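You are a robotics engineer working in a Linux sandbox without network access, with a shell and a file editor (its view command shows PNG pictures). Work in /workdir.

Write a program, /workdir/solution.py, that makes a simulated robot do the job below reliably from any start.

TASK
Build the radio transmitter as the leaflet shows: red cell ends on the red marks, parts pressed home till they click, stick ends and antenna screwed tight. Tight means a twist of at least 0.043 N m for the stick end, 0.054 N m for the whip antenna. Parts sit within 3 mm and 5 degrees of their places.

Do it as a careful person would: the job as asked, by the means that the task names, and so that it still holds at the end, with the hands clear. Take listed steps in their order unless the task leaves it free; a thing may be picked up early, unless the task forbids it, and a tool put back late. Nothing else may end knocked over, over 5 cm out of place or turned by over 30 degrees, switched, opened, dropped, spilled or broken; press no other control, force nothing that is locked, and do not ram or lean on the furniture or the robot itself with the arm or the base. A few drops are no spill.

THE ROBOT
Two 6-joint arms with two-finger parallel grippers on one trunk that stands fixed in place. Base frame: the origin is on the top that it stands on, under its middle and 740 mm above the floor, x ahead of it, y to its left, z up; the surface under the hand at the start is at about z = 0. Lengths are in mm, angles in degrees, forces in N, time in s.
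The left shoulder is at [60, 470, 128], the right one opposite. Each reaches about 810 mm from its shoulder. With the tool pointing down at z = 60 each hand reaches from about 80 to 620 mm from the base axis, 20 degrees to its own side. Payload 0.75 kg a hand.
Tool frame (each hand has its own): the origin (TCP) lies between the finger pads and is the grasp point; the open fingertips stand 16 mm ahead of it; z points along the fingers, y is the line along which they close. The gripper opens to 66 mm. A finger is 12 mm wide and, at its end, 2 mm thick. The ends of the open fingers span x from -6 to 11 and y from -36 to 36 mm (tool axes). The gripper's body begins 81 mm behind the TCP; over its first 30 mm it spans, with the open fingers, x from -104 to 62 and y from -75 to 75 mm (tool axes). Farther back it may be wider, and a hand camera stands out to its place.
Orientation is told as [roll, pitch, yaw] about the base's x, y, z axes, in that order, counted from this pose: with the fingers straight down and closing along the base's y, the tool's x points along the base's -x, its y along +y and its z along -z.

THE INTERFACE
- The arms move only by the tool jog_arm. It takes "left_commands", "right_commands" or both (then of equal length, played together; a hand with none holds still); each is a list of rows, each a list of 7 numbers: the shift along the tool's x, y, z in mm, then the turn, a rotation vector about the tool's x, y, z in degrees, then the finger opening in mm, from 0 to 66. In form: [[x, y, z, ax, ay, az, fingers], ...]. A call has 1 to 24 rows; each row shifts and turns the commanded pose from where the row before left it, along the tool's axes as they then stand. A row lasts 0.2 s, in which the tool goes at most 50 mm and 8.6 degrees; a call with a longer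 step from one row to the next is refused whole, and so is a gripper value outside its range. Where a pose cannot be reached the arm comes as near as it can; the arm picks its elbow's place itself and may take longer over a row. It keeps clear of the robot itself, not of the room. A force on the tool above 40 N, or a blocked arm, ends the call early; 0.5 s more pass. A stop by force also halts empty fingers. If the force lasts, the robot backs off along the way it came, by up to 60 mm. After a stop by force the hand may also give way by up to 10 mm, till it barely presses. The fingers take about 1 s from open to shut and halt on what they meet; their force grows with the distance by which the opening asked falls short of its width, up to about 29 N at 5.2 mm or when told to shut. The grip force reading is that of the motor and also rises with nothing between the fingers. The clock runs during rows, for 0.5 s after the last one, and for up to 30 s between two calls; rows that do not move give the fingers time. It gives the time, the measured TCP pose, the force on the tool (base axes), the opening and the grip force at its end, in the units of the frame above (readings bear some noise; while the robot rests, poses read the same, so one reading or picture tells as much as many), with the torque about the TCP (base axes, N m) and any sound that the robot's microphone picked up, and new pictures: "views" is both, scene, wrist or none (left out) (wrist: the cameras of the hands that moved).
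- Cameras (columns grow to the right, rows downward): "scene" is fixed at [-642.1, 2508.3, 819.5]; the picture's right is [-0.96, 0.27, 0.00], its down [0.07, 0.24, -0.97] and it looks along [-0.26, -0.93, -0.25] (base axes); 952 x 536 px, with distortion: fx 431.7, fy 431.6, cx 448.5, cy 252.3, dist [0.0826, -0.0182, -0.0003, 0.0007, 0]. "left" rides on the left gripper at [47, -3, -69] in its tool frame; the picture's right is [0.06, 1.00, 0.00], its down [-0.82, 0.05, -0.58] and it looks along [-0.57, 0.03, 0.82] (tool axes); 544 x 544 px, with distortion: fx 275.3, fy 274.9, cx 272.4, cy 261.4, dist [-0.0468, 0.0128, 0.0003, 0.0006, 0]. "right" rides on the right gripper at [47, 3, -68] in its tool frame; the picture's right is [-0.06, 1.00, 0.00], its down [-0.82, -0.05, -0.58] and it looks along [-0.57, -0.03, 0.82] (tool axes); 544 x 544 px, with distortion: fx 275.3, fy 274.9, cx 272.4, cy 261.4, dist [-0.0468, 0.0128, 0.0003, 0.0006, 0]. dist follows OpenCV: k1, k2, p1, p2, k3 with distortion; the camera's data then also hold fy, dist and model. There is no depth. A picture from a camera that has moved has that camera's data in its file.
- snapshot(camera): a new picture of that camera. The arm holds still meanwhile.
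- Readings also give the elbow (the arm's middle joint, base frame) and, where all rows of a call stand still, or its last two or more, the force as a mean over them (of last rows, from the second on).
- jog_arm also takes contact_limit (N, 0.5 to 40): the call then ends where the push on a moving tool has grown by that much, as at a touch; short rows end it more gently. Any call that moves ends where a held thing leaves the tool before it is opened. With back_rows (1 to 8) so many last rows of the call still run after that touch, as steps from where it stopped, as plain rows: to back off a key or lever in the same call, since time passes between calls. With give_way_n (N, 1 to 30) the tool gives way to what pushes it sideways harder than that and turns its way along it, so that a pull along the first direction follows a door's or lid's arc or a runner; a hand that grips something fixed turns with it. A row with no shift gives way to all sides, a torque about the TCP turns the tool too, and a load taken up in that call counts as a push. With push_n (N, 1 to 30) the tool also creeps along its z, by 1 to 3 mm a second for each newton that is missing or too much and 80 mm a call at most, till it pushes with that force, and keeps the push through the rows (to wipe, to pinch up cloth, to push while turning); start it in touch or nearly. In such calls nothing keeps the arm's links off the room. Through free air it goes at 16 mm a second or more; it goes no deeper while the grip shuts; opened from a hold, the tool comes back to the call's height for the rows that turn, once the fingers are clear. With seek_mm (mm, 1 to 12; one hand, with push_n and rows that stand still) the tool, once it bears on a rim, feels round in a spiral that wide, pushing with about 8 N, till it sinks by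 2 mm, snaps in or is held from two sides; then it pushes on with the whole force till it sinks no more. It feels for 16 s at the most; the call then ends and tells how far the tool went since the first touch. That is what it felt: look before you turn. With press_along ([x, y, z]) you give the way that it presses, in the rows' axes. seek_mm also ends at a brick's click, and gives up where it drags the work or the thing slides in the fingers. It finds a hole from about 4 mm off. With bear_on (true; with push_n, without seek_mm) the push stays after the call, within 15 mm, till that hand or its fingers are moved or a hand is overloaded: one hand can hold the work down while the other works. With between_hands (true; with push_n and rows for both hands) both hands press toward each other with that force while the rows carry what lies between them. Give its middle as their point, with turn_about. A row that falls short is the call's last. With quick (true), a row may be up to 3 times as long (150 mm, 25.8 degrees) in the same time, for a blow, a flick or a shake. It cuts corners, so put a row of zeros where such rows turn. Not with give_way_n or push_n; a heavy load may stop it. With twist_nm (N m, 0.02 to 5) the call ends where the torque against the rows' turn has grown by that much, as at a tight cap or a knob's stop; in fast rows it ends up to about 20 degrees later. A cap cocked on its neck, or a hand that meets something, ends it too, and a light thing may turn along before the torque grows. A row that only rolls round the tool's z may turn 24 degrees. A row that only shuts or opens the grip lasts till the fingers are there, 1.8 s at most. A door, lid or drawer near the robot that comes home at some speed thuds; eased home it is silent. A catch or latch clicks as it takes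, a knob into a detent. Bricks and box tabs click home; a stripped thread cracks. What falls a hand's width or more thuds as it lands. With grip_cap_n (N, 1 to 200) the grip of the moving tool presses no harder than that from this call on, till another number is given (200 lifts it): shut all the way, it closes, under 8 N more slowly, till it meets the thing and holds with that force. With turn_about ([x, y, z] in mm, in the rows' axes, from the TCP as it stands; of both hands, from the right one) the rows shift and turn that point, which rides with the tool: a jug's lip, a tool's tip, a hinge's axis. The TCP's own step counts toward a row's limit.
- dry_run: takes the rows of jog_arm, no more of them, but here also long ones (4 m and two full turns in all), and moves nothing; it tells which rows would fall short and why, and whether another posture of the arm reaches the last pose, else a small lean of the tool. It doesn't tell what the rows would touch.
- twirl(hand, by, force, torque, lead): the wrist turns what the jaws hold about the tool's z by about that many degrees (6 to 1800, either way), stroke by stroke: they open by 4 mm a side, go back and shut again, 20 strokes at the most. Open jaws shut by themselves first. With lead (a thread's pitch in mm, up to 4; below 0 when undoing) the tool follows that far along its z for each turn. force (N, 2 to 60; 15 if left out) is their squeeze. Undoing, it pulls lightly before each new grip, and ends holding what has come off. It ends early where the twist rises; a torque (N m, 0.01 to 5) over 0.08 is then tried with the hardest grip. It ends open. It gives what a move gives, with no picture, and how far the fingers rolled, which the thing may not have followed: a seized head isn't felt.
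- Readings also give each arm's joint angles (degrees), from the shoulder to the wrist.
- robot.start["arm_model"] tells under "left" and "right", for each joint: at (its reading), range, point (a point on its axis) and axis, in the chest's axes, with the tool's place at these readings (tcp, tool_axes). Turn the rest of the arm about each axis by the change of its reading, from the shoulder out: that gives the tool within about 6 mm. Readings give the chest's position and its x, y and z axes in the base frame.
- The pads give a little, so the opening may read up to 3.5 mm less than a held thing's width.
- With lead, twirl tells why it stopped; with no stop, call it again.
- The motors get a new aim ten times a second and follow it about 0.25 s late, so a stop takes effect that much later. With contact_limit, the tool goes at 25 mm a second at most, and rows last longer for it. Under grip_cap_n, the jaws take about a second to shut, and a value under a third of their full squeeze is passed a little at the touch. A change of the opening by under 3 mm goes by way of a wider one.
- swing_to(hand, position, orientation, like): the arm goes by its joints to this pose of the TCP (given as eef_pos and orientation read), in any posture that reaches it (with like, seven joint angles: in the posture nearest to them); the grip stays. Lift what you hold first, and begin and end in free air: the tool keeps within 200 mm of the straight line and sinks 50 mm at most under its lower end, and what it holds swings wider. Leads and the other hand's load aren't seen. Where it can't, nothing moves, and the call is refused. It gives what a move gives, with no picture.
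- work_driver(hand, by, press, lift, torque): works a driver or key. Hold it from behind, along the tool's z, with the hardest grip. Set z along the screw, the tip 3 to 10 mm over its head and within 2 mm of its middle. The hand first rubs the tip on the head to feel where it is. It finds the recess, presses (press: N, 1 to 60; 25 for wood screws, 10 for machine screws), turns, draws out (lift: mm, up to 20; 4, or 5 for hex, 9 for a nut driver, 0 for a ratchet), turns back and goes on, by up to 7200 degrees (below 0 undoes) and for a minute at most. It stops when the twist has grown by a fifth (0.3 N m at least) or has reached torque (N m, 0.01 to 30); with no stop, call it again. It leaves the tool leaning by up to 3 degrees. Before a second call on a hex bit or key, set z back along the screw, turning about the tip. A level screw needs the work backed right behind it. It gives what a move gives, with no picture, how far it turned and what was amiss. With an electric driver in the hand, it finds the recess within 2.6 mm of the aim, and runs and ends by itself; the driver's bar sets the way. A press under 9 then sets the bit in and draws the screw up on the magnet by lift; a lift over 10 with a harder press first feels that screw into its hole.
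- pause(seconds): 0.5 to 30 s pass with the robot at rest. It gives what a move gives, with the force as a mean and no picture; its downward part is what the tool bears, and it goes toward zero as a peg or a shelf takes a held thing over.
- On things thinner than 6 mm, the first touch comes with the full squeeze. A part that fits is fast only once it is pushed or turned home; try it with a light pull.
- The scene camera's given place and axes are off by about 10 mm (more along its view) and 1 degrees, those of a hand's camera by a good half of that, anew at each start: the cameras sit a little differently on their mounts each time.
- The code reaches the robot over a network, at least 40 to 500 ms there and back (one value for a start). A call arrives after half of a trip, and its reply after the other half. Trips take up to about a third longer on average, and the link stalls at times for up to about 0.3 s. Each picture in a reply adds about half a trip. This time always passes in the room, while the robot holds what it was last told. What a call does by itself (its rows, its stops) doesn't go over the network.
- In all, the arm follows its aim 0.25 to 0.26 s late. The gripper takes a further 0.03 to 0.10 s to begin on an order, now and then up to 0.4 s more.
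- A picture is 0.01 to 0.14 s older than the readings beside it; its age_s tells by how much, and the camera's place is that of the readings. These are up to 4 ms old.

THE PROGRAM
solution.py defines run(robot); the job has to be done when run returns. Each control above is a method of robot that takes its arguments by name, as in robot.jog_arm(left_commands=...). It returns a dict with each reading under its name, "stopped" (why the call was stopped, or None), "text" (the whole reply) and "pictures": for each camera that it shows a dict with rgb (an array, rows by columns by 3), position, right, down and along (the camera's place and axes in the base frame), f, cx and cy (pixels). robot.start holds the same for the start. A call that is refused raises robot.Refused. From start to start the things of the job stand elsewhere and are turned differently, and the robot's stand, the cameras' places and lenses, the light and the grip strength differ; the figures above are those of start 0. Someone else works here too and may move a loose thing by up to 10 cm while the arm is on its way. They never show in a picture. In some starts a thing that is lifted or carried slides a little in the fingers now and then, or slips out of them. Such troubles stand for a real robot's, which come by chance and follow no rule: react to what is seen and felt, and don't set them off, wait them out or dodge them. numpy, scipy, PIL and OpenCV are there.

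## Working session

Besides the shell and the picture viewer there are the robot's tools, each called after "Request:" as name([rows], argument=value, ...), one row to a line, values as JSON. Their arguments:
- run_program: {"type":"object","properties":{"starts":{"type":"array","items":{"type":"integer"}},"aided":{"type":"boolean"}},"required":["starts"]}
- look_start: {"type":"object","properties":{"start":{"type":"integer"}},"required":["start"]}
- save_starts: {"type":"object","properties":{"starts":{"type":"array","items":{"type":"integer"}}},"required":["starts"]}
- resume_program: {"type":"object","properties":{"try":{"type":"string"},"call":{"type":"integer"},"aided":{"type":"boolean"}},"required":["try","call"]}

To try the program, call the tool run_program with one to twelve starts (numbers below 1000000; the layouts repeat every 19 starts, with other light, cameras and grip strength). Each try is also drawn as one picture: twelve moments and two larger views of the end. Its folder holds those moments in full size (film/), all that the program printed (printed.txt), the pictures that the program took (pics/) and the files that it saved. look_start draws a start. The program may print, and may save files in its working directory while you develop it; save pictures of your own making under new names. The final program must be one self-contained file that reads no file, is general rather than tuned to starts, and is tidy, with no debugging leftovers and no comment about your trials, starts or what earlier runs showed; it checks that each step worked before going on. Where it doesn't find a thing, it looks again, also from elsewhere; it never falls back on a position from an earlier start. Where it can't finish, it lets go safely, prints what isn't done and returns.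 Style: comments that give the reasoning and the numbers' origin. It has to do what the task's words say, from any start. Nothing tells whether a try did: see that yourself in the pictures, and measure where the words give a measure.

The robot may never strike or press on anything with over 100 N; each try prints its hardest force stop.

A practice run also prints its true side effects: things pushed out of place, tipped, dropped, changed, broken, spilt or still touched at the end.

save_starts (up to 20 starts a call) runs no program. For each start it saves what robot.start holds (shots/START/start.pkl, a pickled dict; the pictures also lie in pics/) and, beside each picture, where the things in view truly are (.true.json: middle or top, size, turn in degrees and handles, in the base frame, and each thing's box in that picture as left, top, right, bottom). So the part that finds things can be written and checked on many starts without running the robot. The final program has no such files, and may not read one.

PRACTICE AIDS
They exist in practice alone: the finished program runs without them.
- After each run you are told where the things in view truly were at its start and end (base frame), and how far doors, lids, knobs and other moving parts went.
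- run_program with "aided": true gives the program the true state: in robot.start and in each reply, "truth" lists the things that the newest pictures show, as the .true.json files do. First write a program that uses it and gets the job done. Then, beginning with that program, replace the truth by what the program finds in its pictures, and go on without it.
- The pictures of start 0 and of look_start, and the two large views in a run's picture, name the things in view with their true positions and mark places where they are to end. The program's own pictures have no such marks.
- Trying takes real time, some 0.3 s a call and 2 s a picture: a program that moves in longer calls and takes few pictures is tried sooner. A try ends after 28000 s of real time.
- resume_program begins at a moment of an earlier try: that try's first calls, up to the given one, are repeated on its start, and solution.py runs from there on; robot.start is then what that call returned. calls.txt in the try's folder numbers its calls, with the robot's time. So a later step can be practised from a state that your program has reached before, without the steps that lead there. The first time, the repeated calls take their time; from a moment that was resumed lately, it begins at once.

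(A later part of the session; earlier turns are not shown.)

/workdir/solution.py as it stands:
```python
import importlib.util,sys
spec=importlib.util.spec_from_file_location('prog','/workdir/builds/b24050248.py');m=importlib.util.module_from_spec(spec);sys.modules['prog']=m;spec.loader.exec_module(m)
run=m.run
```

```bash
cd /workdir; ls src dev | head -120; wc -l src/*.py; cat dev/final.sh dev/build.sh dev/mkres.sh dev/res.py
```

```text
dev:
aims.py
ba0.py
blk.py
build.sh
c102.py
case0.py
case1.py
case2.py
case3.py
cells.py
chk.py
cl0.py
core.py
cs.py
cs2.py
cs3.py
cs4.py
cs5.py
cs6.py
ed.py
ed_t.py
ed_u.py
ends.py
ez.py
ez2.py
final.sh
final_027.py
final_030.py
final_035.py
fing0.py
fing1.py
fr0.py
fr1.py
fr2.py
full.py
gaps.py
held.py
held2.py
held3.py
held4.py
holechk.py
hov.py
hv2.py
kin0.py
kin1.py
lay.py
lg.sh
lib0.py
lib1.py
miss.py
mkres.sh
mont.py
ms.py
ms2.py
mv.py
mv2.py
part.sh
parts0.py
pm.py
proxy.py
recchk.py
res.py
res2.py
res3.py
rollchk.py
scr.py
scz.py
see.py
see2.py
slips.py
slips2.py
src_v1
src_v2
src_v3
src_v4
src_v5
src_v6
src_v7
src_v8
st.py
sv.py
sv2.py
sv3.py
t1.py
t10.py
t11.py
t12.py
t13.py
t14.py
t15.py
t16.py
t17.py
t18.py
t2.py
t3.py
t4.py
t5.py
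t6.py
t7.py
t8.py
t9.py
tr.py
vis0.py
x1.py
x10.py
x2.py
x3.py
x4.py
x5.py
x6.py
x7.py
x8.py
x_topple.py
xlib.py

src:
a_geometry.py
b_vision.py
c_shapes.py
   119 src/a_geometry.py
   320 src/b_vision.py
   277 src/c_shapes.py
   132 src/d_chain.py
   249 src/e_arm.py
   115 src/f_survey.py
   202 src/g_table.py
   223 src/h_plan.py
   336 src/i_hand.py
   251 src/j_job.py
  2224 total
#!/bin/bash
# the single-file program: the sources without their development lines
cd /workdir; python - <<'P'
import glob,re
s="\n\n".join(open(f).read().strip("\n")+"\n" for f in sorted(glob.glob('src/[a-y]_*.py')))
s="".join(l for l in s.splitlines(True) if not l.rstrip().endswith("# DEV"))
open('solution.py','w').write(s)
P
python -m py_compile solution.py; grep -n -E "say\(|keep\(|PROXY|DEV" solution.py; wc solution.py; awk 'length>120' solution.py | wc -l
#!/bin/bash
# usage: build.sh experiment.py [python lines]   (development wrapper: the program is loaded as module "prog")
cd /workdir; B=builds/b$(date +%d%H%M%S).py; (cat src/[a-y]_*.py dev/proxy.py; echo "$2"; cat $1) > $B; python -m py_compile $B || exit 1
cat > solution.py <<F
import importlib.util,sys
spec=importlib.util.spec_from_file_location('prog','/workdir/$B');m=importlib.util.module_from_spec(spec);sys.modules['prog']=m;spec.loader.exec_module(m)
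run=m.run
F
#!/bin/bash
bash /workdir/dev/build.sh dev/${3:-res.py} "RUN,CALL='$1',$2"
import traceback
def run(robot):
    robot,job=resume(robot,RUN,CALL)
    if not hasattr(job,'fitting'): job.fitting=None
    for p in job.table.fitted: p.pose[2,3]=p.kind.seat-p.kind.turns*LEAD
    try:
        for stage in (lambda:[job.complete(k) for k in LEAFLET[LEAFLET.index(job.fitting.kind) if job.fitting else 0:]]),job.finish:
            try: stage()
            except Trouble as t: say('GIVING UP',t)
    except Exception: say(traceback.format_exc());raise
    say('END')
```

```bash
cd /workdir; cat src/h_plan.py src/j_job.py
```

```text
# ---------------------------------------------------------------- choosing arm and grasp

LEANS = (0, 10, -10, 20, -20, 30, -30)  # about the fingers' line of closing; 30 degrees add 100 mm of reach
YAWS = range(0, 360, 30)  # tried where any turn about the vertical will do
PLAY = 5.0  # between each open finger and the part
STEEPEST = 38.0  # at this lean, either way, camera and gripper pass some 20 mm over the table
RELAY_COST = 9.0  # of setting a part down for a second grasp: as much as leaning 30 degrees


@dataclass
class Grasp:
    """A way for one arm to hold a part."""
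    kind: Kind
    arm: Arm
    yaw: float  # of the tool, in the part's frame
    lean: float

    @property
    def width(self):
        return self.kind.size[1 if self.yaw % 180 == 0 else 0]

    @property
    def tool(self):
        """The tool's pose in the part's frame.  Round parts lie on the tool's axis, to be turned."""
        lowest_corner = 5 * abs(np.sin(np.radians(self.lean)))  # a fingertip is 10 mm wide
        tips = self.kind.grip + lowest_corner
        tool = upright(0, 0, tips + TIP, self.yaw) @ frame(place=-X * PAD_MIDDLE * bool(self.kind.symmetry))
        return leaned(tool, Z * (tips + 3), tool[:3, 1], self.lean)

    def landing(self, spot, yaw):
        """The part's pose as it is set down at a spot."""
        return level(*spot, yaw)


@dataclass
class FallenGrasp(Grasp):
    """A way to hold a fallen part.  Yaw and lean count from the table; at yaw 0 the camera is over its top."""
    stance: Stance
    along: float  # where the pads take it, as a share of its height
    swing: float = 0.0  # by how much the hand leans back before it lets go

    @property
    def width(self):
        return self.stance.size[1]

    @property
    def tool(self):
        """Its axis passes 3 mm behind the fingertips, which keeps them off the table."""
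        grip = apply(self.stance.rest, Z * self.kind.size[2] * self.along)
        tool = upright(0, 0, TIP - 3, 180) @ frame(place=-X * PAD_MIDDLE)
        return inverse(self.stance.rest) @ level(*grip, self.yaw) @ frame(turn(Y * self.lean)) @ tool

    def landing(self, spot, yaw):
        """It comes down on an edge, and drops from there onto its next face."""
        swung = frame(turn(-Y * self.swing))
        height = abs(swung[2, :3]) @ self.stance.size / 2
        middle = level(0, 0, -self.stance.size[2] / 2, -self.yaw) @ self.stance.rest
        return level(*spot[:2], height, yaw) @ swung @ middle


@dataclass
class Plan:
    cost: float
    grasp: Grasp
    goal: np.ndarray  # the part's pose there: in the case's frame, or in the base frame for a relay
    relay: bool = False


def grasps(kind, arm):
    leans = LEANS[:5] if kind is ANTENNA else LEANS  # or its top would touch the camera
    yaws = range(0, 360, 90) if kind.symmetry else YAWS
    every = [Grasp(kind, arm, yaw, lean) for lean in leans for yaw in yaws]
    return [grasp for grasp in every if grasp.width + 2 * PLAY <= OPEN]


def strain(grasp, pose, rise, blocks, clutter):
    """How awkward it is to hold a part at a pose, coming from so far above; infinite if it cannot be.

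    Each of these costs about 1: an arm within 15 mm of straight, a wrist within 25 degrees of its
    stop, and a hand with less than 5 mm to spare.  The blocks are drawn some 3 mm too large.
    """
    arm, tool = grasp.arm, pose @ grasp.tool
    stretch, roll = max(arm.stretch(tool), arm.stretch(shifted(tool, Z * rise))), abs(arm.roll(tool))
    if not 200 < stretch < REACH - 3 or roll > 160:
        return np.inf
    points = apply(tool, gripper_points(grasp.width + 2 * PLAY))
    free = clearance(points, blocks)
    if free < -3:
        return np.inf
    return (max(stretch - 565, 0) / 25) ** 2 + (roll / 150) ** 4 + (max(7 - free, 0) / 2.5) ** 2 + clutter.risk(points)


def possible(grasp, pose, rise):
    """Whether the joints' ranges allow it, which takes longer to tell than the strain."""
    return all(grasp.arm.posture(shifted(pose @ grasp.tool, Z * z)) is not None for z in (0, rise))


class Planner:
    """Finds the easiest way of a part to a site, directly or by way of a bare spot on the table."""

    def __init__(self, table, arms, part, site):
        self.table, self.arms, self.part, self.kind = table, arms, part, part.kind
        self.around, self.on_case = table.blocks(part), table.blocks(part, on_case=True)
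        self.goals = [level(*site, self.kind.seat, yaw) for yaw in range(0, 360, self.kind.symmetry or 30)]
        self.rise = self.kind.rim - self.kind.seat + 4  # the part comes from over its site's rim
        self.ends = {}  # what is known of the sites; grasps that differ only by the part's symmetry share it

    def on_table(self, grasp, pose):
        """The strain, and more for each grasp that has failed there at an angle like this one's."""
        tool = pose @ grasp.tool
        angles = [np.linalg.norm(gap(tool, other)[3:]) for other in self.table.mishaps if distance(tool, other) < 30]
        warning = sum(2 * RELAY_COST * ramp(angle, 45, 0) for angle in angles)
        return strain(grasp, pose, self.kind.lift, self.around, self.table.clutter) + warning

    def end(self, grasp):
        """The cheapest way to stand at the site with a grasp."""
        key = grasp.arm, grasp.yaw % (self.kind.symmetry or 30), grasp.lean
        if key not in self.ends:
            options = [(strain(grasp, self.table.case @ goal, self.rise, self.on_case, self.table.clutter), goal)
                       for goal in self.goals]
            self.ends[key] = grasp.yaw, sorted(options, key=lambda option: option[0])
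        yaw, options = self.ends[key]
        for cost, goal in options:
            goal = goal @ level(0, 0, 0, yaw - grasp.yaw)
            if cost < np.inf and possible(grasp, self.table.case @ goal, self.rise):
                return cost, goal
        return np.inf, None

    def starts(self, pose):
        """The grasps for the part at a pose, with their costs, the cheapest first."""
        options = [(self.on_table(grasp, pose), grasp) for arm in self.arms for grasp in grasps(self.kind, arm)]
        return sorted([option for option in options if option[0] < np.inf], key=lambda option: option[0])

    def direct(self, pose):
        """The best plan with one grasp.  Leaning costs most here: it makes it harder to press and to see."""
        best = Plan(np.inf, None, None)
        options = [(cost + (grasp.lean / 10) ** 2, grasp) for cost, grasp in self.starts(pose)]
        for cost, grasp in sorted(options, key=lambda option: option[0]):
            if cost >= best.cost:
                break
            more, goal = self.end(grasp)
            if cost + more < best.cost and possible(grasp, pose, self.kind.lift):
                best = Plan(cost + more, grasp, goal)
        return best

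    def spots(self, arms):
        """A few bare spots for the part.  An upright hand reaches 530 mm out with ease, a leaning one 640."""
        radius = np.hypot(*self.kind.size[:2]) / 2
        ranked = []
        for spot in (300, 0, 0) + grid((X, 180, 15), (Y, 330, 15)):
            reach = max(np.linalg.norm((spot - arm.chain.shoulder)[:2]) for arm in arms)
            if reach < 640:
                spare = self.table.room(spot, self.part) - radius
                way = np.linalg.norm(spot - self.part.pose[:3, 3])
                if spare > 10:
                    ranked.append((max(reach - 530, 0) / 15 + max(40 - spare, 0) / 5 + way / 200, spot))
        chosen = []
        for _, spot in sorted(ranked, key=lambda entry: entry[0]):
            if len(chosen) < 3 and all(np.linalg.norm(spot - other) > 50 for other in chosen):
                chosen.append(spot)
        return chosen

    def relay(self):
        """The best plan for setting the part down where a second grasp can take it to the site."""
        best, kind, here = Plan(np.inf, None, None), self.kind, self.part.pose
        options = sorted(((cost + abs(grasp.lean) / 15, grasp) for cost, grasp in self.starts(here)),
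                         key=lambda option: option[0])
        firsts = list(islice(((cost, grasp) for cost, grasp in options if possible(grasp, here, kind.lift)), 3))
        if not firsts:
            return best
        site = apply(self.table.case, self.goals[0][:3, 3])
        arms = firsts[0][1].arm, min(self.arms, key=lambda arm: np.linalg.norm((site - arm.chain.shoulder)[:2]))
        # A round part's yaw does not matter to the second grasp, so the first may leave it at any.
        yaws, spins = (YAWS, [0]) if kind.symmetry else ([0], YAWS)
        for spot, yaw in product(self.spots(arms), yaws):
            onward = self.direct(level(*spot, yaw))
            for (cost, grasp), spin in product(firsts, spins):
                pose = level(*spot, yaw + spin)
                cost += RELAY_COST + onward.cost + self.on_table(grasp, pose)
                if cost < best.cost and possible(grasp, pose, kind.lift):
                    best = Plan(cost, grasp, pose, relay=True)
        return best

    def easiest(self, grasps, poses, onward=lambda pose: 0):
        """The cheapest possible pairing of a grasp with a pose on the table."""
        plans = [Plan(self.on_table(grasp, pose) + onward(pose), grasp, pose) for grasp, pose in product(grasps, poses)]
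        plans = sorted((plan for plan in plans if plan.cost < np.inf), key=lambda plan: plan.cost)
        feasible = (plan for plan in plans if possible(plan.grasp, plan.goal, self.kind.lift))
        return next(feasible, Plan(np.inf, None, None))

    def refuge(self, grasp, onward=lambda pose: 0):
        """Where a part that is held with this grasp is best put down; at worst, where it was taken."""
        poses = [grasp.landing(spot, yaw) for spot in self.spots([grasp.arm]) for yaw in YAWS]
        plan, here = self.easiest([grasp], poses, onward), self.part.spot()
        return plan.goal if plan.grasp else grasp.landing(here[:3, 3], yaw_of(here))

    def righting(self):
        """The plan for a quarter turn of a fallen part; without room for that, for moving it into the open.

        The hand swings from its steepest lean one way to the same the other way.  That leaves 14 degrees,
        from which a squat part drops onto its face.  The antenna has to be turned all the way; it is
        held high up for that, so that the hand can lean farther.
        """
        kind, stance, here = self.kind, self.part.stance, [self.part.pose]
        shares, swing = ((0.65, 0.4, 0.1), 90) if kind is ANTENNA else ((0.5,), 2 * STEEPEST)
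        turns = [FallenGrasp(kind, arm, yaw, STEEPEST, stance, shares[0], swing)
                 for arm in self.arms for yaw in ([0] if stance.lying else YAWS)]
        moves = [FallenGrasp(kind, arm, yaw, lean, stance, share) for share, arm, yaw, lean
                 in product(shares[::-1], self.arms, (0, 180) if stance.lying else YAWS, LEANS)]
        turned, moved = self.easiest(turns, here), self.easiest(moves, here)
        if moved.cost + RELAY_COST / 2 < turned.cost:
            goal = self.refuge(moved.grasp, lambda pose: min(self.on_table(grasp, pose) for grasp in turns))
            return Plan(2 * RELAY_COST + moved.cost, moved.grasp, goal, relay=True)
        return Plan(RELAY_COST + turned.cost, turned.grasp, turned.grasp and self.refuge(turned.grasp), relay=True)

    def best(self):
        """Relays take long to plan, so they are left out where they cannot be much better."""
        if self.part.stance.fallen:
            return self.righting()
        direct = self.direct(self.part.pose)
        return direct if direct.cost <= RELAY_COST + 1 else min(direct, self.relay(), key=lambda plan: plan.cost)


# ---------------------------------------------------------------- the job

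# Places to look from, as distance and angle from a shoulder.  They were chosen so that the two
# cameras together see every spot that a hand can reach at least twice.
LOOKOUTS = ((200, 15), (175, 40), (200, 80), (380, 75), (470, 55), (450, 15), (325, 25))
# Views of the case that tell the arm's errors apart: turn of the hand, height and outward lean.
CALIBRATION_VIEWS = ((0, 160, 0), (80, 130, 0), (-80, 130, 0), (0, 125, 20), (150, 140, 5))


def lookout(arm, radius, angle, height=260):
    """The tool upright and facing away from its shoulder; the angle counts toward the table's middle."""
    yaw = -np.sign(arm.chain.shoulder[1]) * angle
    x, y, _ = arm.chain.shoulder + radius * turn(Z * yaw) @ X
    return upright(x, y, height, yaw)


class Job:
    """The whole build: what is known of the table, what the hands are at, and the order of the work."""

    def __init__(self, robot):
        self.arms = [Arm(robot, side) for side in ("left", "right")]
        self.table = Table()
        self.load = None  # the part that is in a hand
        self.fitting = None  # the part that is in its place but not yet fast

    def park(self, arm):
        rest = lookout(arm, 230, 25, 200)
        if distance(arm.pose, rest) > 20:
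            travel(arm, rest, rest=0)

    def call_up(self, arm):
        """One arm works at a time; the other waits at its own side."""
        for other in self.arms:
            if other is not arm:
                self.park(other)

    def look_from(self, arm, pose):
        self.call_up(arm)
        arm.opening = OPEN
        travel(arm, pose, views="wrist")
        return arm.picture()

    def find_tool(self, arm):
        """Measure how the camera sits on its mount, from the fingers in its pictures."""
        for angle in (25, 60, 0):
            arm.opening = OPEN
            views = [(arm.look(lookout(arm, 230, angle, 200)), finger_shape(arm.width))]
            for opening in (40, 15):
                arm.grip(opening)
                views.append((arm.look(), finger_shape(arm.width)))
            fit = find_fingers(arm.chain, views)
            say(arm.side, 'fingers', fit.support)  # DEV
            if fit.support > 0.8:
                arm.chain.errors[MOUNT] = gap(arm.chain.given_mount, inverse(fit.pose))
                return fit
        raise Trouble(f"the {arm.side} camera does not show the fingers")

    def locate_case(self):
        """Look for the case, first over the middle of the table and then from every lookout."""
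        for place, arm in product(((400, 55), (300, 45), *LOOKOUTS), self.arms):
            case = find_case(self.look_from(arm, lookout(arm, *place)), self.table.assembly())
            if case is not None:
                self.table.case = case
                return
        raise Trouble("the case is not to be found")

    def sight_case(self, arm, turned, height, lean):
        """Fit the case in one of the calibration views, leaning out further where the reach requires it."""
        middle = apply(self.table.case, CASE_MIDDLE)
        bearing = arm.bearing(upright(*middle, 0))
        pose = upright(*middle[:2], height, bearing + turned) @ frame(place=-10 * X)
        poses = (leaned(pose, middle, np.cross(turn(Z * bearing) @ X, Z), angle) for angle in range(lean, 45, 3))
        pose = next((pose for pose in poses if arm.stretch(pose) < REACH and arm.posture(pose) is not None), None)
        if pose is None:
            return Fit(np.eye(4))
        picture = self.look_from(arm, pose)
        trials = [frame(turn(Z * roll)) @ inverse(picture.camera) @ self.table.case for roll in range(-8, 9, 4)]
        # The readings may be 6 degrees off in this view and the one before: 48 mm at this distance.
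        starts = search_edges(picture, CASE, trials, grid((X, 48, 4), (Y, 48, 4), (Z, 15, 15)), 5)
        return max((fit_edges(picture, CASE, start, spread(30, 6), reaches=(12, 8, 5, 3, 2)) for start in starts),
                   key=lambda fit: fit.votes, default=Fit(np.eye(4)))

    def calibrate(self):
        """Learn each arm's errors from the case.  It must stand still meanwhile, or this starts over."""
        fingers = {arm.chain: self.find_tool(arm) for arm in self.arms[::-1]}
        for _ in range(3):
            self.locate_case()
            sights, misfits = [], [0]
            for arm, view in product(self.arms, CALIBRATION_VIEWS):
                fit = self.sight_case(arm, *view)
                if fit.support > 0.7:
                    sights.append((arm.chain, arm.joints, fit))
                    self.table.case, misfits = calibrate(sights, fingers, self.table.case)
                    arm.take(arm.reply)
                say(arm.side, view, 'sight', fit.support, fit.votes, float(max(misfits)))  # DEV
            # A misfit is in standard deviations; three views are the fewest that fix an arm's errors.
            if max(misfits) < 2.5 and all(sum(sight[0] is chain for sight in sights) >= 3 for chain in fingers):
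                return
        raise Trouble("the arms' readings and the pictures do not agree")

    def survey(self, stances):
        """Find all parts that are still loose; where one is missing, look again from other places."""
        table, charts = self.table, []
        wanted = [kind for kind in LEAFLET for _ in table.free_sites(kind)]
        for further, aside, height in ((0, 0, 260), (-20, 12, 210), (15, -15, 230)):
            for arm, (radius, angle) in product(self.arms, LOOKOUTS):
                charts.append(Chart(self.look_from(arm, lookout(arm, radius + further, angle + aside, height))))
            table.loose = []  # or they would be among the blocks
            table.loose = find_parts(charts, stances, wanted, table.blocks(), table.decoys)
            say('SURVEY', len(table.loose), len(wanted), *['%s %d,%d,%d %.2f;' % (p.kind.name, *p.pose[:2, 3], yaw_of(p.pose), p.score) for p in table.loose])  # DEV
            if len(table.loose) == len(wanted):
                break
            table.decoys = []  # one of them may have been the real part after all
        table.clutter = Clutter(charts, table.blocks())

    def see_part(self, picture, part):
        """Measure a loose part from close by.  From afar its front, or which way up it is, may have been mistaken."""
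        stance, fit = recognise(picture, part)
        keep('pick', None, part.kind.name, fit.pose, None, None)  # DEV
        say('   part', fit.support, fit.votes, gap(part.pose, picture.camera @ fit.pose))  # DEV
        if fit.support > 0.55:
            part.pose, part.stance = picture.camera @ fit.pose, stance
        return fit.support > 0.55

    def approach(self, part, grasp):
        """Hover over a part and measure it; tell whether it is still as it was planned for."""
        arm, planned = grasp.arm, copy(part)
        hover = arm.pulled_in(shifted(part.pose @ grasp.tool, Z * part.kind.hover))
        self.call_up(arm)
        arm.opening = grasp.width + 2 * PLAY
        travel(arm, hover, views="wrist")
        arm.check_way(hover)
        if not self.see_part(arm.picture(), part):
            # Glare can blot it out, but not from another side as well.
            if not self.see_part(arm.look(arm.pulled_in(shifted(hover, Z * 25 + hover[:3, 0] * 35))), part):
                self.table.decoys.append(part)
                raise Trouble(f"the {part.kind.name} is not where it was")
        change = gap(planned.spot(), part.spot())
        return part.stance is planned.stance and np.hypot(*change[:2]) < 10 and abs(change[5]) < 12

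    def fetch(self, kind):
        """Bring a part of this kind into a hand that can set it in its place; return its pose there."""
        table = self.table
        for _ in range(2 * TRIES):  # a part on its head takes two turns first, and a second look for each
            plan, part = min(((Planner(table, self.arms, part, site).best(), part) for part in table.loose
                              if part.kind is kind for site in table.free_sites(kind)),
                             key=lambda entry: entry[0].cost, default=(None, None))
            if part is None or plan.grasp is None:
                raise Trouble(f"no {kind.name} is within reach")
            say('PLAN', kind.name, part.pose[:2, 3], plan.grasp.arm.side, plan.grasp.yaw, plan.grasp.lean, plan.cost, 'relay' if plan.relay else '', plan.goal[:2, 3], yaw_of(plan.goal))  # DEV
            try:
                if not self.approach(part, plan.grasp):
                    continue
                self.load = load = pick(part, plan.grasp)
            except Trouble:
                table.mishaps.append(part.pose @ plan.grasp.tool)
                raise
            load.see(withdraw(load.arm, kind))
            if not plan.relay:
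                return plan.goal
            self.see_part(set_down(load, plan.goal), part)
            self.load = None
        raise Trouble(f"the {kind.name} does not get to the case")

    def place(self, kind):
        """Fetch a part and leave it in its place."""
        goal = self.fetch(kind)
        fitting = Fitting(self.table, self.load.grasp, goal)
        try:
            snapped = fitting.enter(self.load)
        except Trouble:
            if self.load.held() or distance(self.load.place, fitting.site) > 10:
                raise
            snapped = False  # it has left the fingers over its place, and may have dropped into it
        self.table.loose.remove(self.load.part)
        self.table.fitted.append(fitting.part)
        self.load, self.fitting = None, None if snapped else fitting
        fitting.leave()

    def secure(self):
        """See that a part which no clip has taken is in its place, and make it fast."""
        fitting, kind = self.fitting, self.fitting.kind
        if kind.turns:  # a screw is turned by the same arm if that can stand upright over it, else by the nearer
            over = upright(*fitting.site[:2, 3], 80, 0)
            fitting.arm = min(self.arms, key=lambda arm: (max(arm.stretch(over), REACH - 11), arm is not fitting.arm))
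        self.call_up(fitting.arm)
        if not fitting.in_place():
            self.table.fitted.remove(fitting.part)
            self.fitting = None
            raise Trouble(f"the {kind.name} has not stayed in its place")
        if kind.turns:
            fitting.screw()
        elif kind.clip:
            say('  NO SNAP', kind.name)  # DEV
            fitting.push_home()
        fitting.leave()
        self.fitting = None

    def free_hands(self):
        """Put down what is held, and rise from a part that is in its place."""
        load = self.load
        if load and load.held():
            set_down(load, Planner(self.table, self.arms, load.part, load.kind.sites[0]).refuge(load.grasp))
        self.load = None
        if self.fitting:
            self.fitting.leave()

    def complete(self, kind):
        """Do one step of the leaflet."""
        for failures in range(TRIES):
            try:
                if failures:  # things may have been moved or have fallen, so all is looked at afresh
                    self.free_hands()
                    self.locate_case()
                    self.survey(STANCES + FALLEN)
                while self.fitting or self.table.free_sites(kind):
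                    PROXY.save(self)  # DEV
                    if self.fitting:
                        self.secure()
                    else:
                        self.place(kind)
                return
            except Trouble as trouble:
                print(f"Trouble: {trouble}.")
                say('TROUBLE', trouble, [(f.name, f.line[:60]) for f in traceback.extract_tb(trouble.__traceback__)][1:])  # DEV
        raise Trouble(f"the step with the {kind.name} keeps failing")

    def build(self):
        self.calibrate()
        self.survey(STANCES)
        for kind in LEAFLET:
            self.complete(kind)

    def finish(self):
        """Tell what is not done, and leave the hands empty and clear."""
        undone = [f"{kind.name} not fitted" for kind in LEAFLET for _ in self.table.free_sites(kind)]
        undone += [f"{self.fitting.kind.name} not fast"] if self.fitting else []
        print("Not done: " + ", ".join(undone) + "." if undone else "The transmitter is built.")
        self.free_hands()
        for arm in self.arms:
            arm.grip(max(arm.opening, arm.width + 2 * PLAY))
            self.park(arm)


def run(robot):
    job = Job(robot)
    for stage in job.build, job.finish:
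        try:
            stage()
        except Trouble as trouble:
            print(f"Giving up: {trouble}.")
```

```bash
cd /workdir; cat src/i_hand.py
```

```text
# ---------------------------------------------------------------- handling a part

CRUISE = 100.0  # fingertips and loads travel this high, over the antenna in its holder (90 mm)
PRESSES = (10, 18, 25, 31, 37)  # N; the clips take from 8 to 31, and the arm stops at 40


def travel(arm, target, load=None, **options):
    """Straight up, across above everything, and down to the target."""
    def aloft(pose):
        lowest = (pose @ load.pose)[2, 3] if load else apply(pose, Z * TIP)[2]
        return arm.pulled_in(shifted(pose, Z * max(CRUISE - lowest, 0)))

    arm.move(aloft(arm.pose), aloft(target), target, pace=(30, 45, 25), **options)


def withdraw(arm, kind):
    """Rise from round a part, and look back at it from above."""
    rises = kind.lift / 2, kind.lift, kind.hover
    return arm.look(*(arm.leaned_out(shifted(arm.pose, Z * rise)) for rise in rises), pace=(8, 10, 20))


def press_until_snap(arm, point, forces=PRESSES):
    """Press harder and harder until a clip is heard; then take the load off the arm."""
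    for force in forces:
        if "snap" in arm.sounds:
            break
        try:
            arm.bear(force, point)
        except Trouble:
            break  # the arm's own limit on force
        say('   press', force, apply(arm.pose, Z * TIP), 'F', np.array(arm.reply[arm.side + '_contact_force']), arm.sounds)  # DEV
    arm.bear(0, point)
    return "snap" in arm.sounds


class Load:
    """A part between the fingers."""

    def __init__(self, grasp, part):
        self.grasp, self.part, self.kind, self.arm = grasp, part, grasp.kind, grasp.arm
        # The pads centre the part and square it; only along them does it stay where it stood.
        ideal, standing = inverse(grasp.tool), inverse(self.arm.pose) @ part.pose
        self.pose = shifted(ideal, (standing - ideal)[:3, 3] * (1, 0, 1))  # in the tool's frame
        self.measured = False
        self.offset = np.zeros(2)  # by how much it is aimed aside, against the arm's drift on the way down

    @property
    def place(self):
        return self.arm.pose @ self.pose

    def held(self):
        """The pads give, so the opening reads up to 3.5 mm less than the part's width."""
        return self.arm.opening == 0 and -4.5 < self.arm.width - self.grasp.width < 3

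    def check(self):
        if not self.held():
            raise Trouble(f"the {self.kind.name} is not in the fingers")

    def see(self, picture, shape=None):
        """Measure how the part sits in the fingers.

        The first picture has the plain table behind it.  Over the case, edges behind the part can make
        it seem nearer than it is, so a later picture counts only if it shows a slide or a pivot.
        """
        self.check()
        shape, tool = shape or self.kind.shape, inverse(self.arm.chain.mount())
        axes = inverse(self.pose) @ frame(place=Z * (TIP - 4))
        about_pads = np.linalg.inv(carry(axes))

        def prior(shift, pivot):
            leeway = 0.25 if self.measured else 1  # between the pads it can only slide and pivot
            return about_pads.T @ spread((shift, 0.5 * leeway, shift), (0.7 * leeway, pivot, leeway)) @ about_pads

        before = tool @ self.pose
        fit = fit_part(picture, shape, before, prior(0.7, 2))
        if fit.support < 0.6:  # it may have slid or pivoted a long way
            trials = [tool @ leaned(self.pose, Z * (TIP - 4), Y, angle) for angle in range(-24, 25, 4)]
            for start in search_edges(picture, shape, trials, grid((tool[:3, 0], 8, 1), (tool[:3, 2], 9, 1.5)), 3):
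                other = fit_part(picture, shape, start, prior(3, 5), (6, 4, 2.5, 2))
                fit = other if other.support > fit.support + 0.12 else fit
        # It has moved if its top has by more than a fit's scatter (1.8 px), or its ends by 1 mm in a pivot.
        was, now = (picture.project(apply(pose, Z * self.kind.size[2])) for pose in (before, fit.pose))
        pivot = np.radians(np.linalg.norm(gap(before, fit.pose)[3:]))
        moved = np.linalg.norm(now - was) > 1.8 or pivot * self.kind.size[0] / 2 > 0.96
        say('   held', fit.support, fit.votes, 'change', gap(before, fit.pose), 'vs ideal', gap(inverse(self.grasp.tool), inverse(tool) @ fit.pose), 'w', self.arm.width, 'SLID' * int(moved and self.measured))  # DEV
        if fit.support > 0.4 and (moved or not self.measured):
            self.pose, self.measured = inverse(tool) @ fit.pose, True
        keep('held', self.arm.side, self.kind.name, tool @ self.pose, self.arm.chain.mount(), self.arm.width)  # DEV

    def tool_for(self, place):
        """The tool's pose that brings the part to a pose."""
        return place @ inverse(self.pose)

    def sink(self, base, *heights, pace=3):
        """Move down over a pose, perhaps into touch, and learn how the arm drifts meanwhile."""
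        self.arm.move(*(self.tool_for(base @ level(*self.offset, z)) for z in heights), pace=pace, free=False)
        place = gap(base, self.place)
        self.offset = np.clip(self.offset - 0.4 * place[:2], -1.5, 1.5)
        say('   sink to', heights[-1], place, 'aim', self.offset, 'F', np.array(self.arm.reply[self.arm.side + '_contact_force']))  # DEV
        return place[2]

    def lower(self, base, floor, stride=5.0):
        """Go down over a pose until the part stops or is at the floor.

        The force reading is too rough for a touch, but the arm is soft: a stride that is blocked
        presses with no more than some 2 N for each mm.
        """
        while (before := gap(base, self.place)[2]) > floor + 0.7:
            wanted = max(before - stride, floor - 1.5)
            if before - self.sink(base, wanted) < 0.4 * (before - wanted):
                return


def pick(part, grasp):
    """Take a part that has just been seen from above."""
    arm, lift = grasp.arm, part.kind.lift

    def over(height):
        return shifted(part.pose @ grasp.tool, Z * height)

    def descend(height):
        arm.move(over(height), pace=8)
        arm.check_way(over(height))

    descend(lift)
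    arm.settle(over(lift), (2, 4, 2))  # well within the fingers' play
    descend(3)  # a halt to learn the lags by, so that the tips do not meet the table
    descend(0)
    arm.settle(over(0), (1, 1, 1))
    say('   down', np.array(arm.miss(over(0))))  # DEV
    arm.grip(0)
    load = Load(grasp, part)
    load.check()
    return load


def set_down(load, goal):
    """Put a part on the table, and return a picture of it from above.

    A drop of a few mm can topple it.  So the command sinks until the hand no longer follows, and
    is no higher than the calibration (good to 2 mm) allows for a touch.
    """
    arm, part, height = load.arm, load.part, np.inf
    travel(arm, arm.pulled_in(load.tool_for(shifted(goal, Z * 20))), load, views="wrist")
    load.see(arm.picture())
    arm.move(load.tool_for(shifted(goal, Z * 6)), pace=6)
    for wanted in np.arange(-0.5, -9, -2.5):
        arm.move(load.tool_for(shifted(goal, Z * wanted)), pace=3, free=False)
        before, height = height, (load.place - goal)[2, 3]
        say('   touch down', float(wanted), height, (load.place - goal)[:2, 3], 'F', np.array(arm.reply[arm.side + '_contact_force']))  # DEV
        if before - height < 1 and height < 2:
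            break
    middle = apply(load.place, Z * load.kind.size[2] / 2)
    part.stance = nearest_stance(load.kind, goal)
    part.pose = level(*middle[:2], 0, yaw_of(load.place @ inverse(part.stance.rest))) @ part.stance.rest
    arm.bear(0, load.place[:3, 3])  # or the arm would jump as it lets go
    say('   let go at', (load.place - goal)[:3, 3], lean_of(load.place))  # DEV
    arm.grip(load.grasp.width + 2 * PLAY)
    return withdraw(arm, load.kind)


# ---------------------------------------------------------------- fitting a part

TRIES = 6  # for anything that goes wrong by chance now and then
STROKE = 160.0  # the last joint turns this far each way for a screw; its stops are at 175
LEAD = 0.7  # mm that a screw sinks in one turn, as for the 4 mm thread that it is
# The pads slip at about 0.006 N m for each N of squeeze.  A screw is run down with so light a grip
# that an early end of its thread cannot turn the case; its last turn is slow, with the hardest grip.
LIGHT_GRIP, SNUG = 10.0, 0.035
TIGHTER = 1.4  # the twist asked for over the twist needed: a margin for the noise of the reading


class Fitting:
    """One part on its way into its place on the case.  The goal is its pose there."""

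    def __init__(self, table, grasp, goal):
        self.table, self.grasp, self.arm, self.kind = table, grasp, grasp.arm, grasp.kind
        self.part = Part(self.kind, shifted(goal, -Z * self.kind.turns * LEAD))
        self.below = shifted(goal, -Z * self.kind.seat)  # on the table under the goal, in the case's frame
        self.site = table.case @ self.below  # the same in the base frame, as the arm last saw it
        self.free_turn = 360 * self.kind.turns - 100  # how far a screw surely still runs freely

    def among(self, pose):
        """The part's shape with all that can hide it at a pose over the site."""
        return copy(self.kind.shape).add(self.table.assembly(self.part), inverse(self.below @ pose), edges=False)

    def see_site(self, picture, pose):
        """Measure the site afresh, with the part at a pose in front of it."""
        self.site = self.table.see_case(picture, self.part, pose) @ self.below

    def see(self, load):
        """Part and case are measured in one picture, so the arm's errors drop out between them."""
        picture = self.arm.picture()
        load.see(picture, self.among(inverse(self.site) @ load.place))
        self.see_site(picture, load.place)
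        say('  seen offset', gap(self.site, load.place))  # DEV
        return gap(self.site, load.place)

    def over(self, load, height):
        """The tool's pose that holds the part at a height over the rim of its place."""
        return load.tool_for(self.site @ level(0, 0, self.kind.rim + height))

    def line_up(self, load):
        """Correct in small steps down till the part's middle is within 0.9 mm, and its ends 0.35 mm more."""
        for height in (4.5, 4, 3.5):
            self.arm.move(self.over(load, height), pace=6, views="wrist")
            offset = self.see(load)
            if np.hypot(*offset[:2]) < 0.9 and np.radians(abs(offset[5])) * self.kind.size[0] / 2 < 0.35:
                return

    def enter(self, load):
        """Let the part down into its place and press it; tell whether a clip took it.

        If it lands on the rim, it is lifted for a new try; and so it is, once, if its clip stays silent.
        """
        arm, kind, pressed = self.arm, self.kind, False
        arm.sounds = ""
        travel(arm, arm.pulled_in(self.over(load, 18)), load, views="wrist")
        self.see(load)
        for _ in range(TRIES + 1):
            self.line_up(load)
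            load.sink(self.site, kind.rim + 2.5, kind.rim - 2.5, pace=2.5)
            load.lower(self.site, kind.seat)
            arm.look()
            offset = self.see(load)
            height, slant = offset[2], np.radians(abs(offset[3:5])) @ kind.size[1::-1] / 2  # of its corners
            if height + slant < kind.gate or "snap" in arm.sounds:
                say('  ENTERED', kind.name, _, height + slant)  # DEV
                snapped = press_until_snap(arm, apply(load.place, Z * kind.grip), PRESSES if kind.clip else ())
                if snapped or pressed or not kind.clip:
                    return snapped
                pressed = True
            say('  BLOCKED', kind.name, height + slant)  # DEV
            # Straight up, so that a part which has pivoted is levelled only once it is clear.
            clear = shifted(arm.pose, Z * max(kind.rim + 10 - (height - slant), 5))
            arm.move(arm.pulled_in(clear, FULL_REACH - 2), pace=6, free=False, rest=1)
        raise Trouble(f"the {kind.name} does not go into its place")

    def leave(self):
        """Let go, unless the fingers have shut beside the part, and rise clear of its top."""
        arm, kind = self.arm, self.kind
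        if arm.opening == 0 and arm.width > 5:
            arm.grip(self.grasp.width + 2 * PLAY)
        rise = kind.rim + kind.top + 8 - apply(arm.pose, Z * TIP)[2]
        if rise > 0:
            arm.move(*(arm.leaned_out(shifted(arm.pose, Z * rise * share)) for share in (0.5, 1)), pace=9, rest=0)

    def poised(self, tips):
        """The most upright pose in reach with the fingertips at a height over the site."""
        arm, place = self.arm, apply(self.site, Z * (tips + TIP))
        yaw = arm.bearing(upright(*place, 0)) + STROKE if self.kind.turns else yaw_of(self.site) + self.grasp.yaw
        return arm.leaned_out(upright(*place, yaw))

    def in_place(self):
        """Look from above whether the part has stayed in its place; if it seems not, look from higher up."""
        arm, kind = self.arm, self.kind
        self.site, arm.opening = self.table.case @ self.below, self.grasp.width + 2 * PLAY
        for higher in (0, 25):
            travel(arm, self.poised(kind.seat + kind.grip + kind.hover + higher), views="wrist")
            picture = arm.picture()
            self.see_site(picture, self.site @ level(0, 0, kind.seat))
            view, starts = inverse(picture.camera) @ self.site, [level(0, 0, kind.seat + z) for z in (-3, 0, 3)]
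            prior = spread((0.7, 0.7, 1.5), (1, 1, 1.5 if kind.symmetry else 0.1))  # the play in its place
            fit = max((fit_edges(picture, self.among(start), view @ start, prior, reaches=(3, 2, 2))
                       for start in starts), key=lambda one: one.support)
            keep('left', None, kind.name, fit.pose, None, None)  # DEV
            say('  LEFT AT', kind.name, fit.support, fit.votes, gap(view, fit.pose))  # DEV
            if fit.support > 0.45 and gap(view, fit.pose)[2] < kind.gate + 1:
                return True
        return False

    def push_home(self):
        """Press on the part's top with both fingertips, next to its edges and clear of any knob."""
        arm, kind = self.arm, self.kind
        arm.opening = 3 if kind is CELL else self.grasp.width - 6
        top = kind.gate + kind.size[2]
        arm.move(self.poised(top + 12), self.poised(top + 4), pace=8)
        arm.settle(self.poised(top + 4), (1, 2, 2))
        for tips in np.arange(top, top + kind.seat - kind.gate - 3, -3):
            arm.move(self.poised(tips), pace=3, free=False)
            if apply(arm.pose, Z * TIP)[2] > tips + 2:  # they bear on it
                break
        if not press_until_snap(arm, apply(arm.pose, Z * TIP)):
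            raise Trouble(f"the {kind.name} does not click home")

    def check_grip(self):
        if self.arm.width < self.kind.size[0] - 4:
            raise Trouble(f"the fingers have lost the {self.kind.name}")

    def tighten(self):
        """One slow stroke.  Tell how far it went before the twist rose; infinite if that never did.

        At 3 degrees a row the stop comes in time.  The twist counts from the start of a call, so each
        call of 64 degrees is preceded by a turn back of 9.
        """
        arm = self.arm
        start = arm.clockwise * arm.joints[5]
        for onset in range(0, 250, 55):
            if onset:
                arm.spin(start + onset)
            stopped = arm.spin(start + onset + 64, 3, twist_nm=TIGHTER * self.kind.twist)
            say('  slow', stopped, arm.clockwise * arm.joints[5] - start, arm.width, np.array(arm.reply[arm.side + '_ft_torque']), arm.sounds)  # DEV
            self.check_grip()
            if stopped:
                return arm.clockwise * arm.joints[5] - start
        return np.inf

    def screw(self):
        """Come down round the part and turn it, stroke by stroke, till it is tight in two grips running."""
        arm, kind, turned = self.arm, self.kind, np.inf
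        middle = kind.seat - kind.turns * LEAD / 2  # the pads are long enough for all of its way down
        tips = middle + min(kind.grip, 7)  # on the antenna's thick foot, where the pads hold best
        arm.settle(self.poised(kind.seat + kind.grip + kind.hover), (2, 4, 2))
        arm.move(*(self.poised(height) for height in np.linspace(kind.seat + kind.top + 6, tips, 3)), pace=8)
        for _ in range(20):  # twice what the longer thread needs, as a thread may take late
            arm.opening, running = kind.size[0] + 2 * PLAY, self.free_turn > 2 * STROKE
            arm.spin(-STROKE, views="wrist")
            self.see_site(arm.picture(), self.site @ level(0, 0, middle))
            say('  centre', np.array(arm.miss(self.poised(tips))), lean_of(self.poised(tips)))  # DEV
            arm.settle(self.poised(tips), (1.5, 3, 2))
            arm.grip(0, LIGHT_GRIP if running else HARDEST_GRIP)
            arm.bear(2, apply(arm.pose, Z * TIP), rest=0)  # so that the thread takes
            say('  gripped', arm.width, arm.reply[arm.side + '_gripper_force'], np.array(arm.miss(self.poised(tips))))  # DEV
            self.check_grip()
            if not arm.near(self.poised(tips), (2.5, 4.5, 3)):  # the turn would wring it out of the pads
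                continue
            if running:
                self.free_turn = 0 if arm.spin(STROKE, 16, twist_nm=SNUG) else self.free_turn - 2 * STROKE
                say('  stroke', _, self.free_turn, arm.joints[5] * arm.clockwise + STROKE, arm.width, np.array(arm.reply[arm.side + '_ft_torque']), arm.sounds)  # DEV
                self.check_grip()
            else:
                before, turned = turned, self.tighten()
                if before < np.inf and turned < 35:  # the arm and the pads give some 20 degrees
                    say('  TIGHT', _)  # DEV
                    return
        raise Trouble(f"the {kind.name} does not get tight")
```

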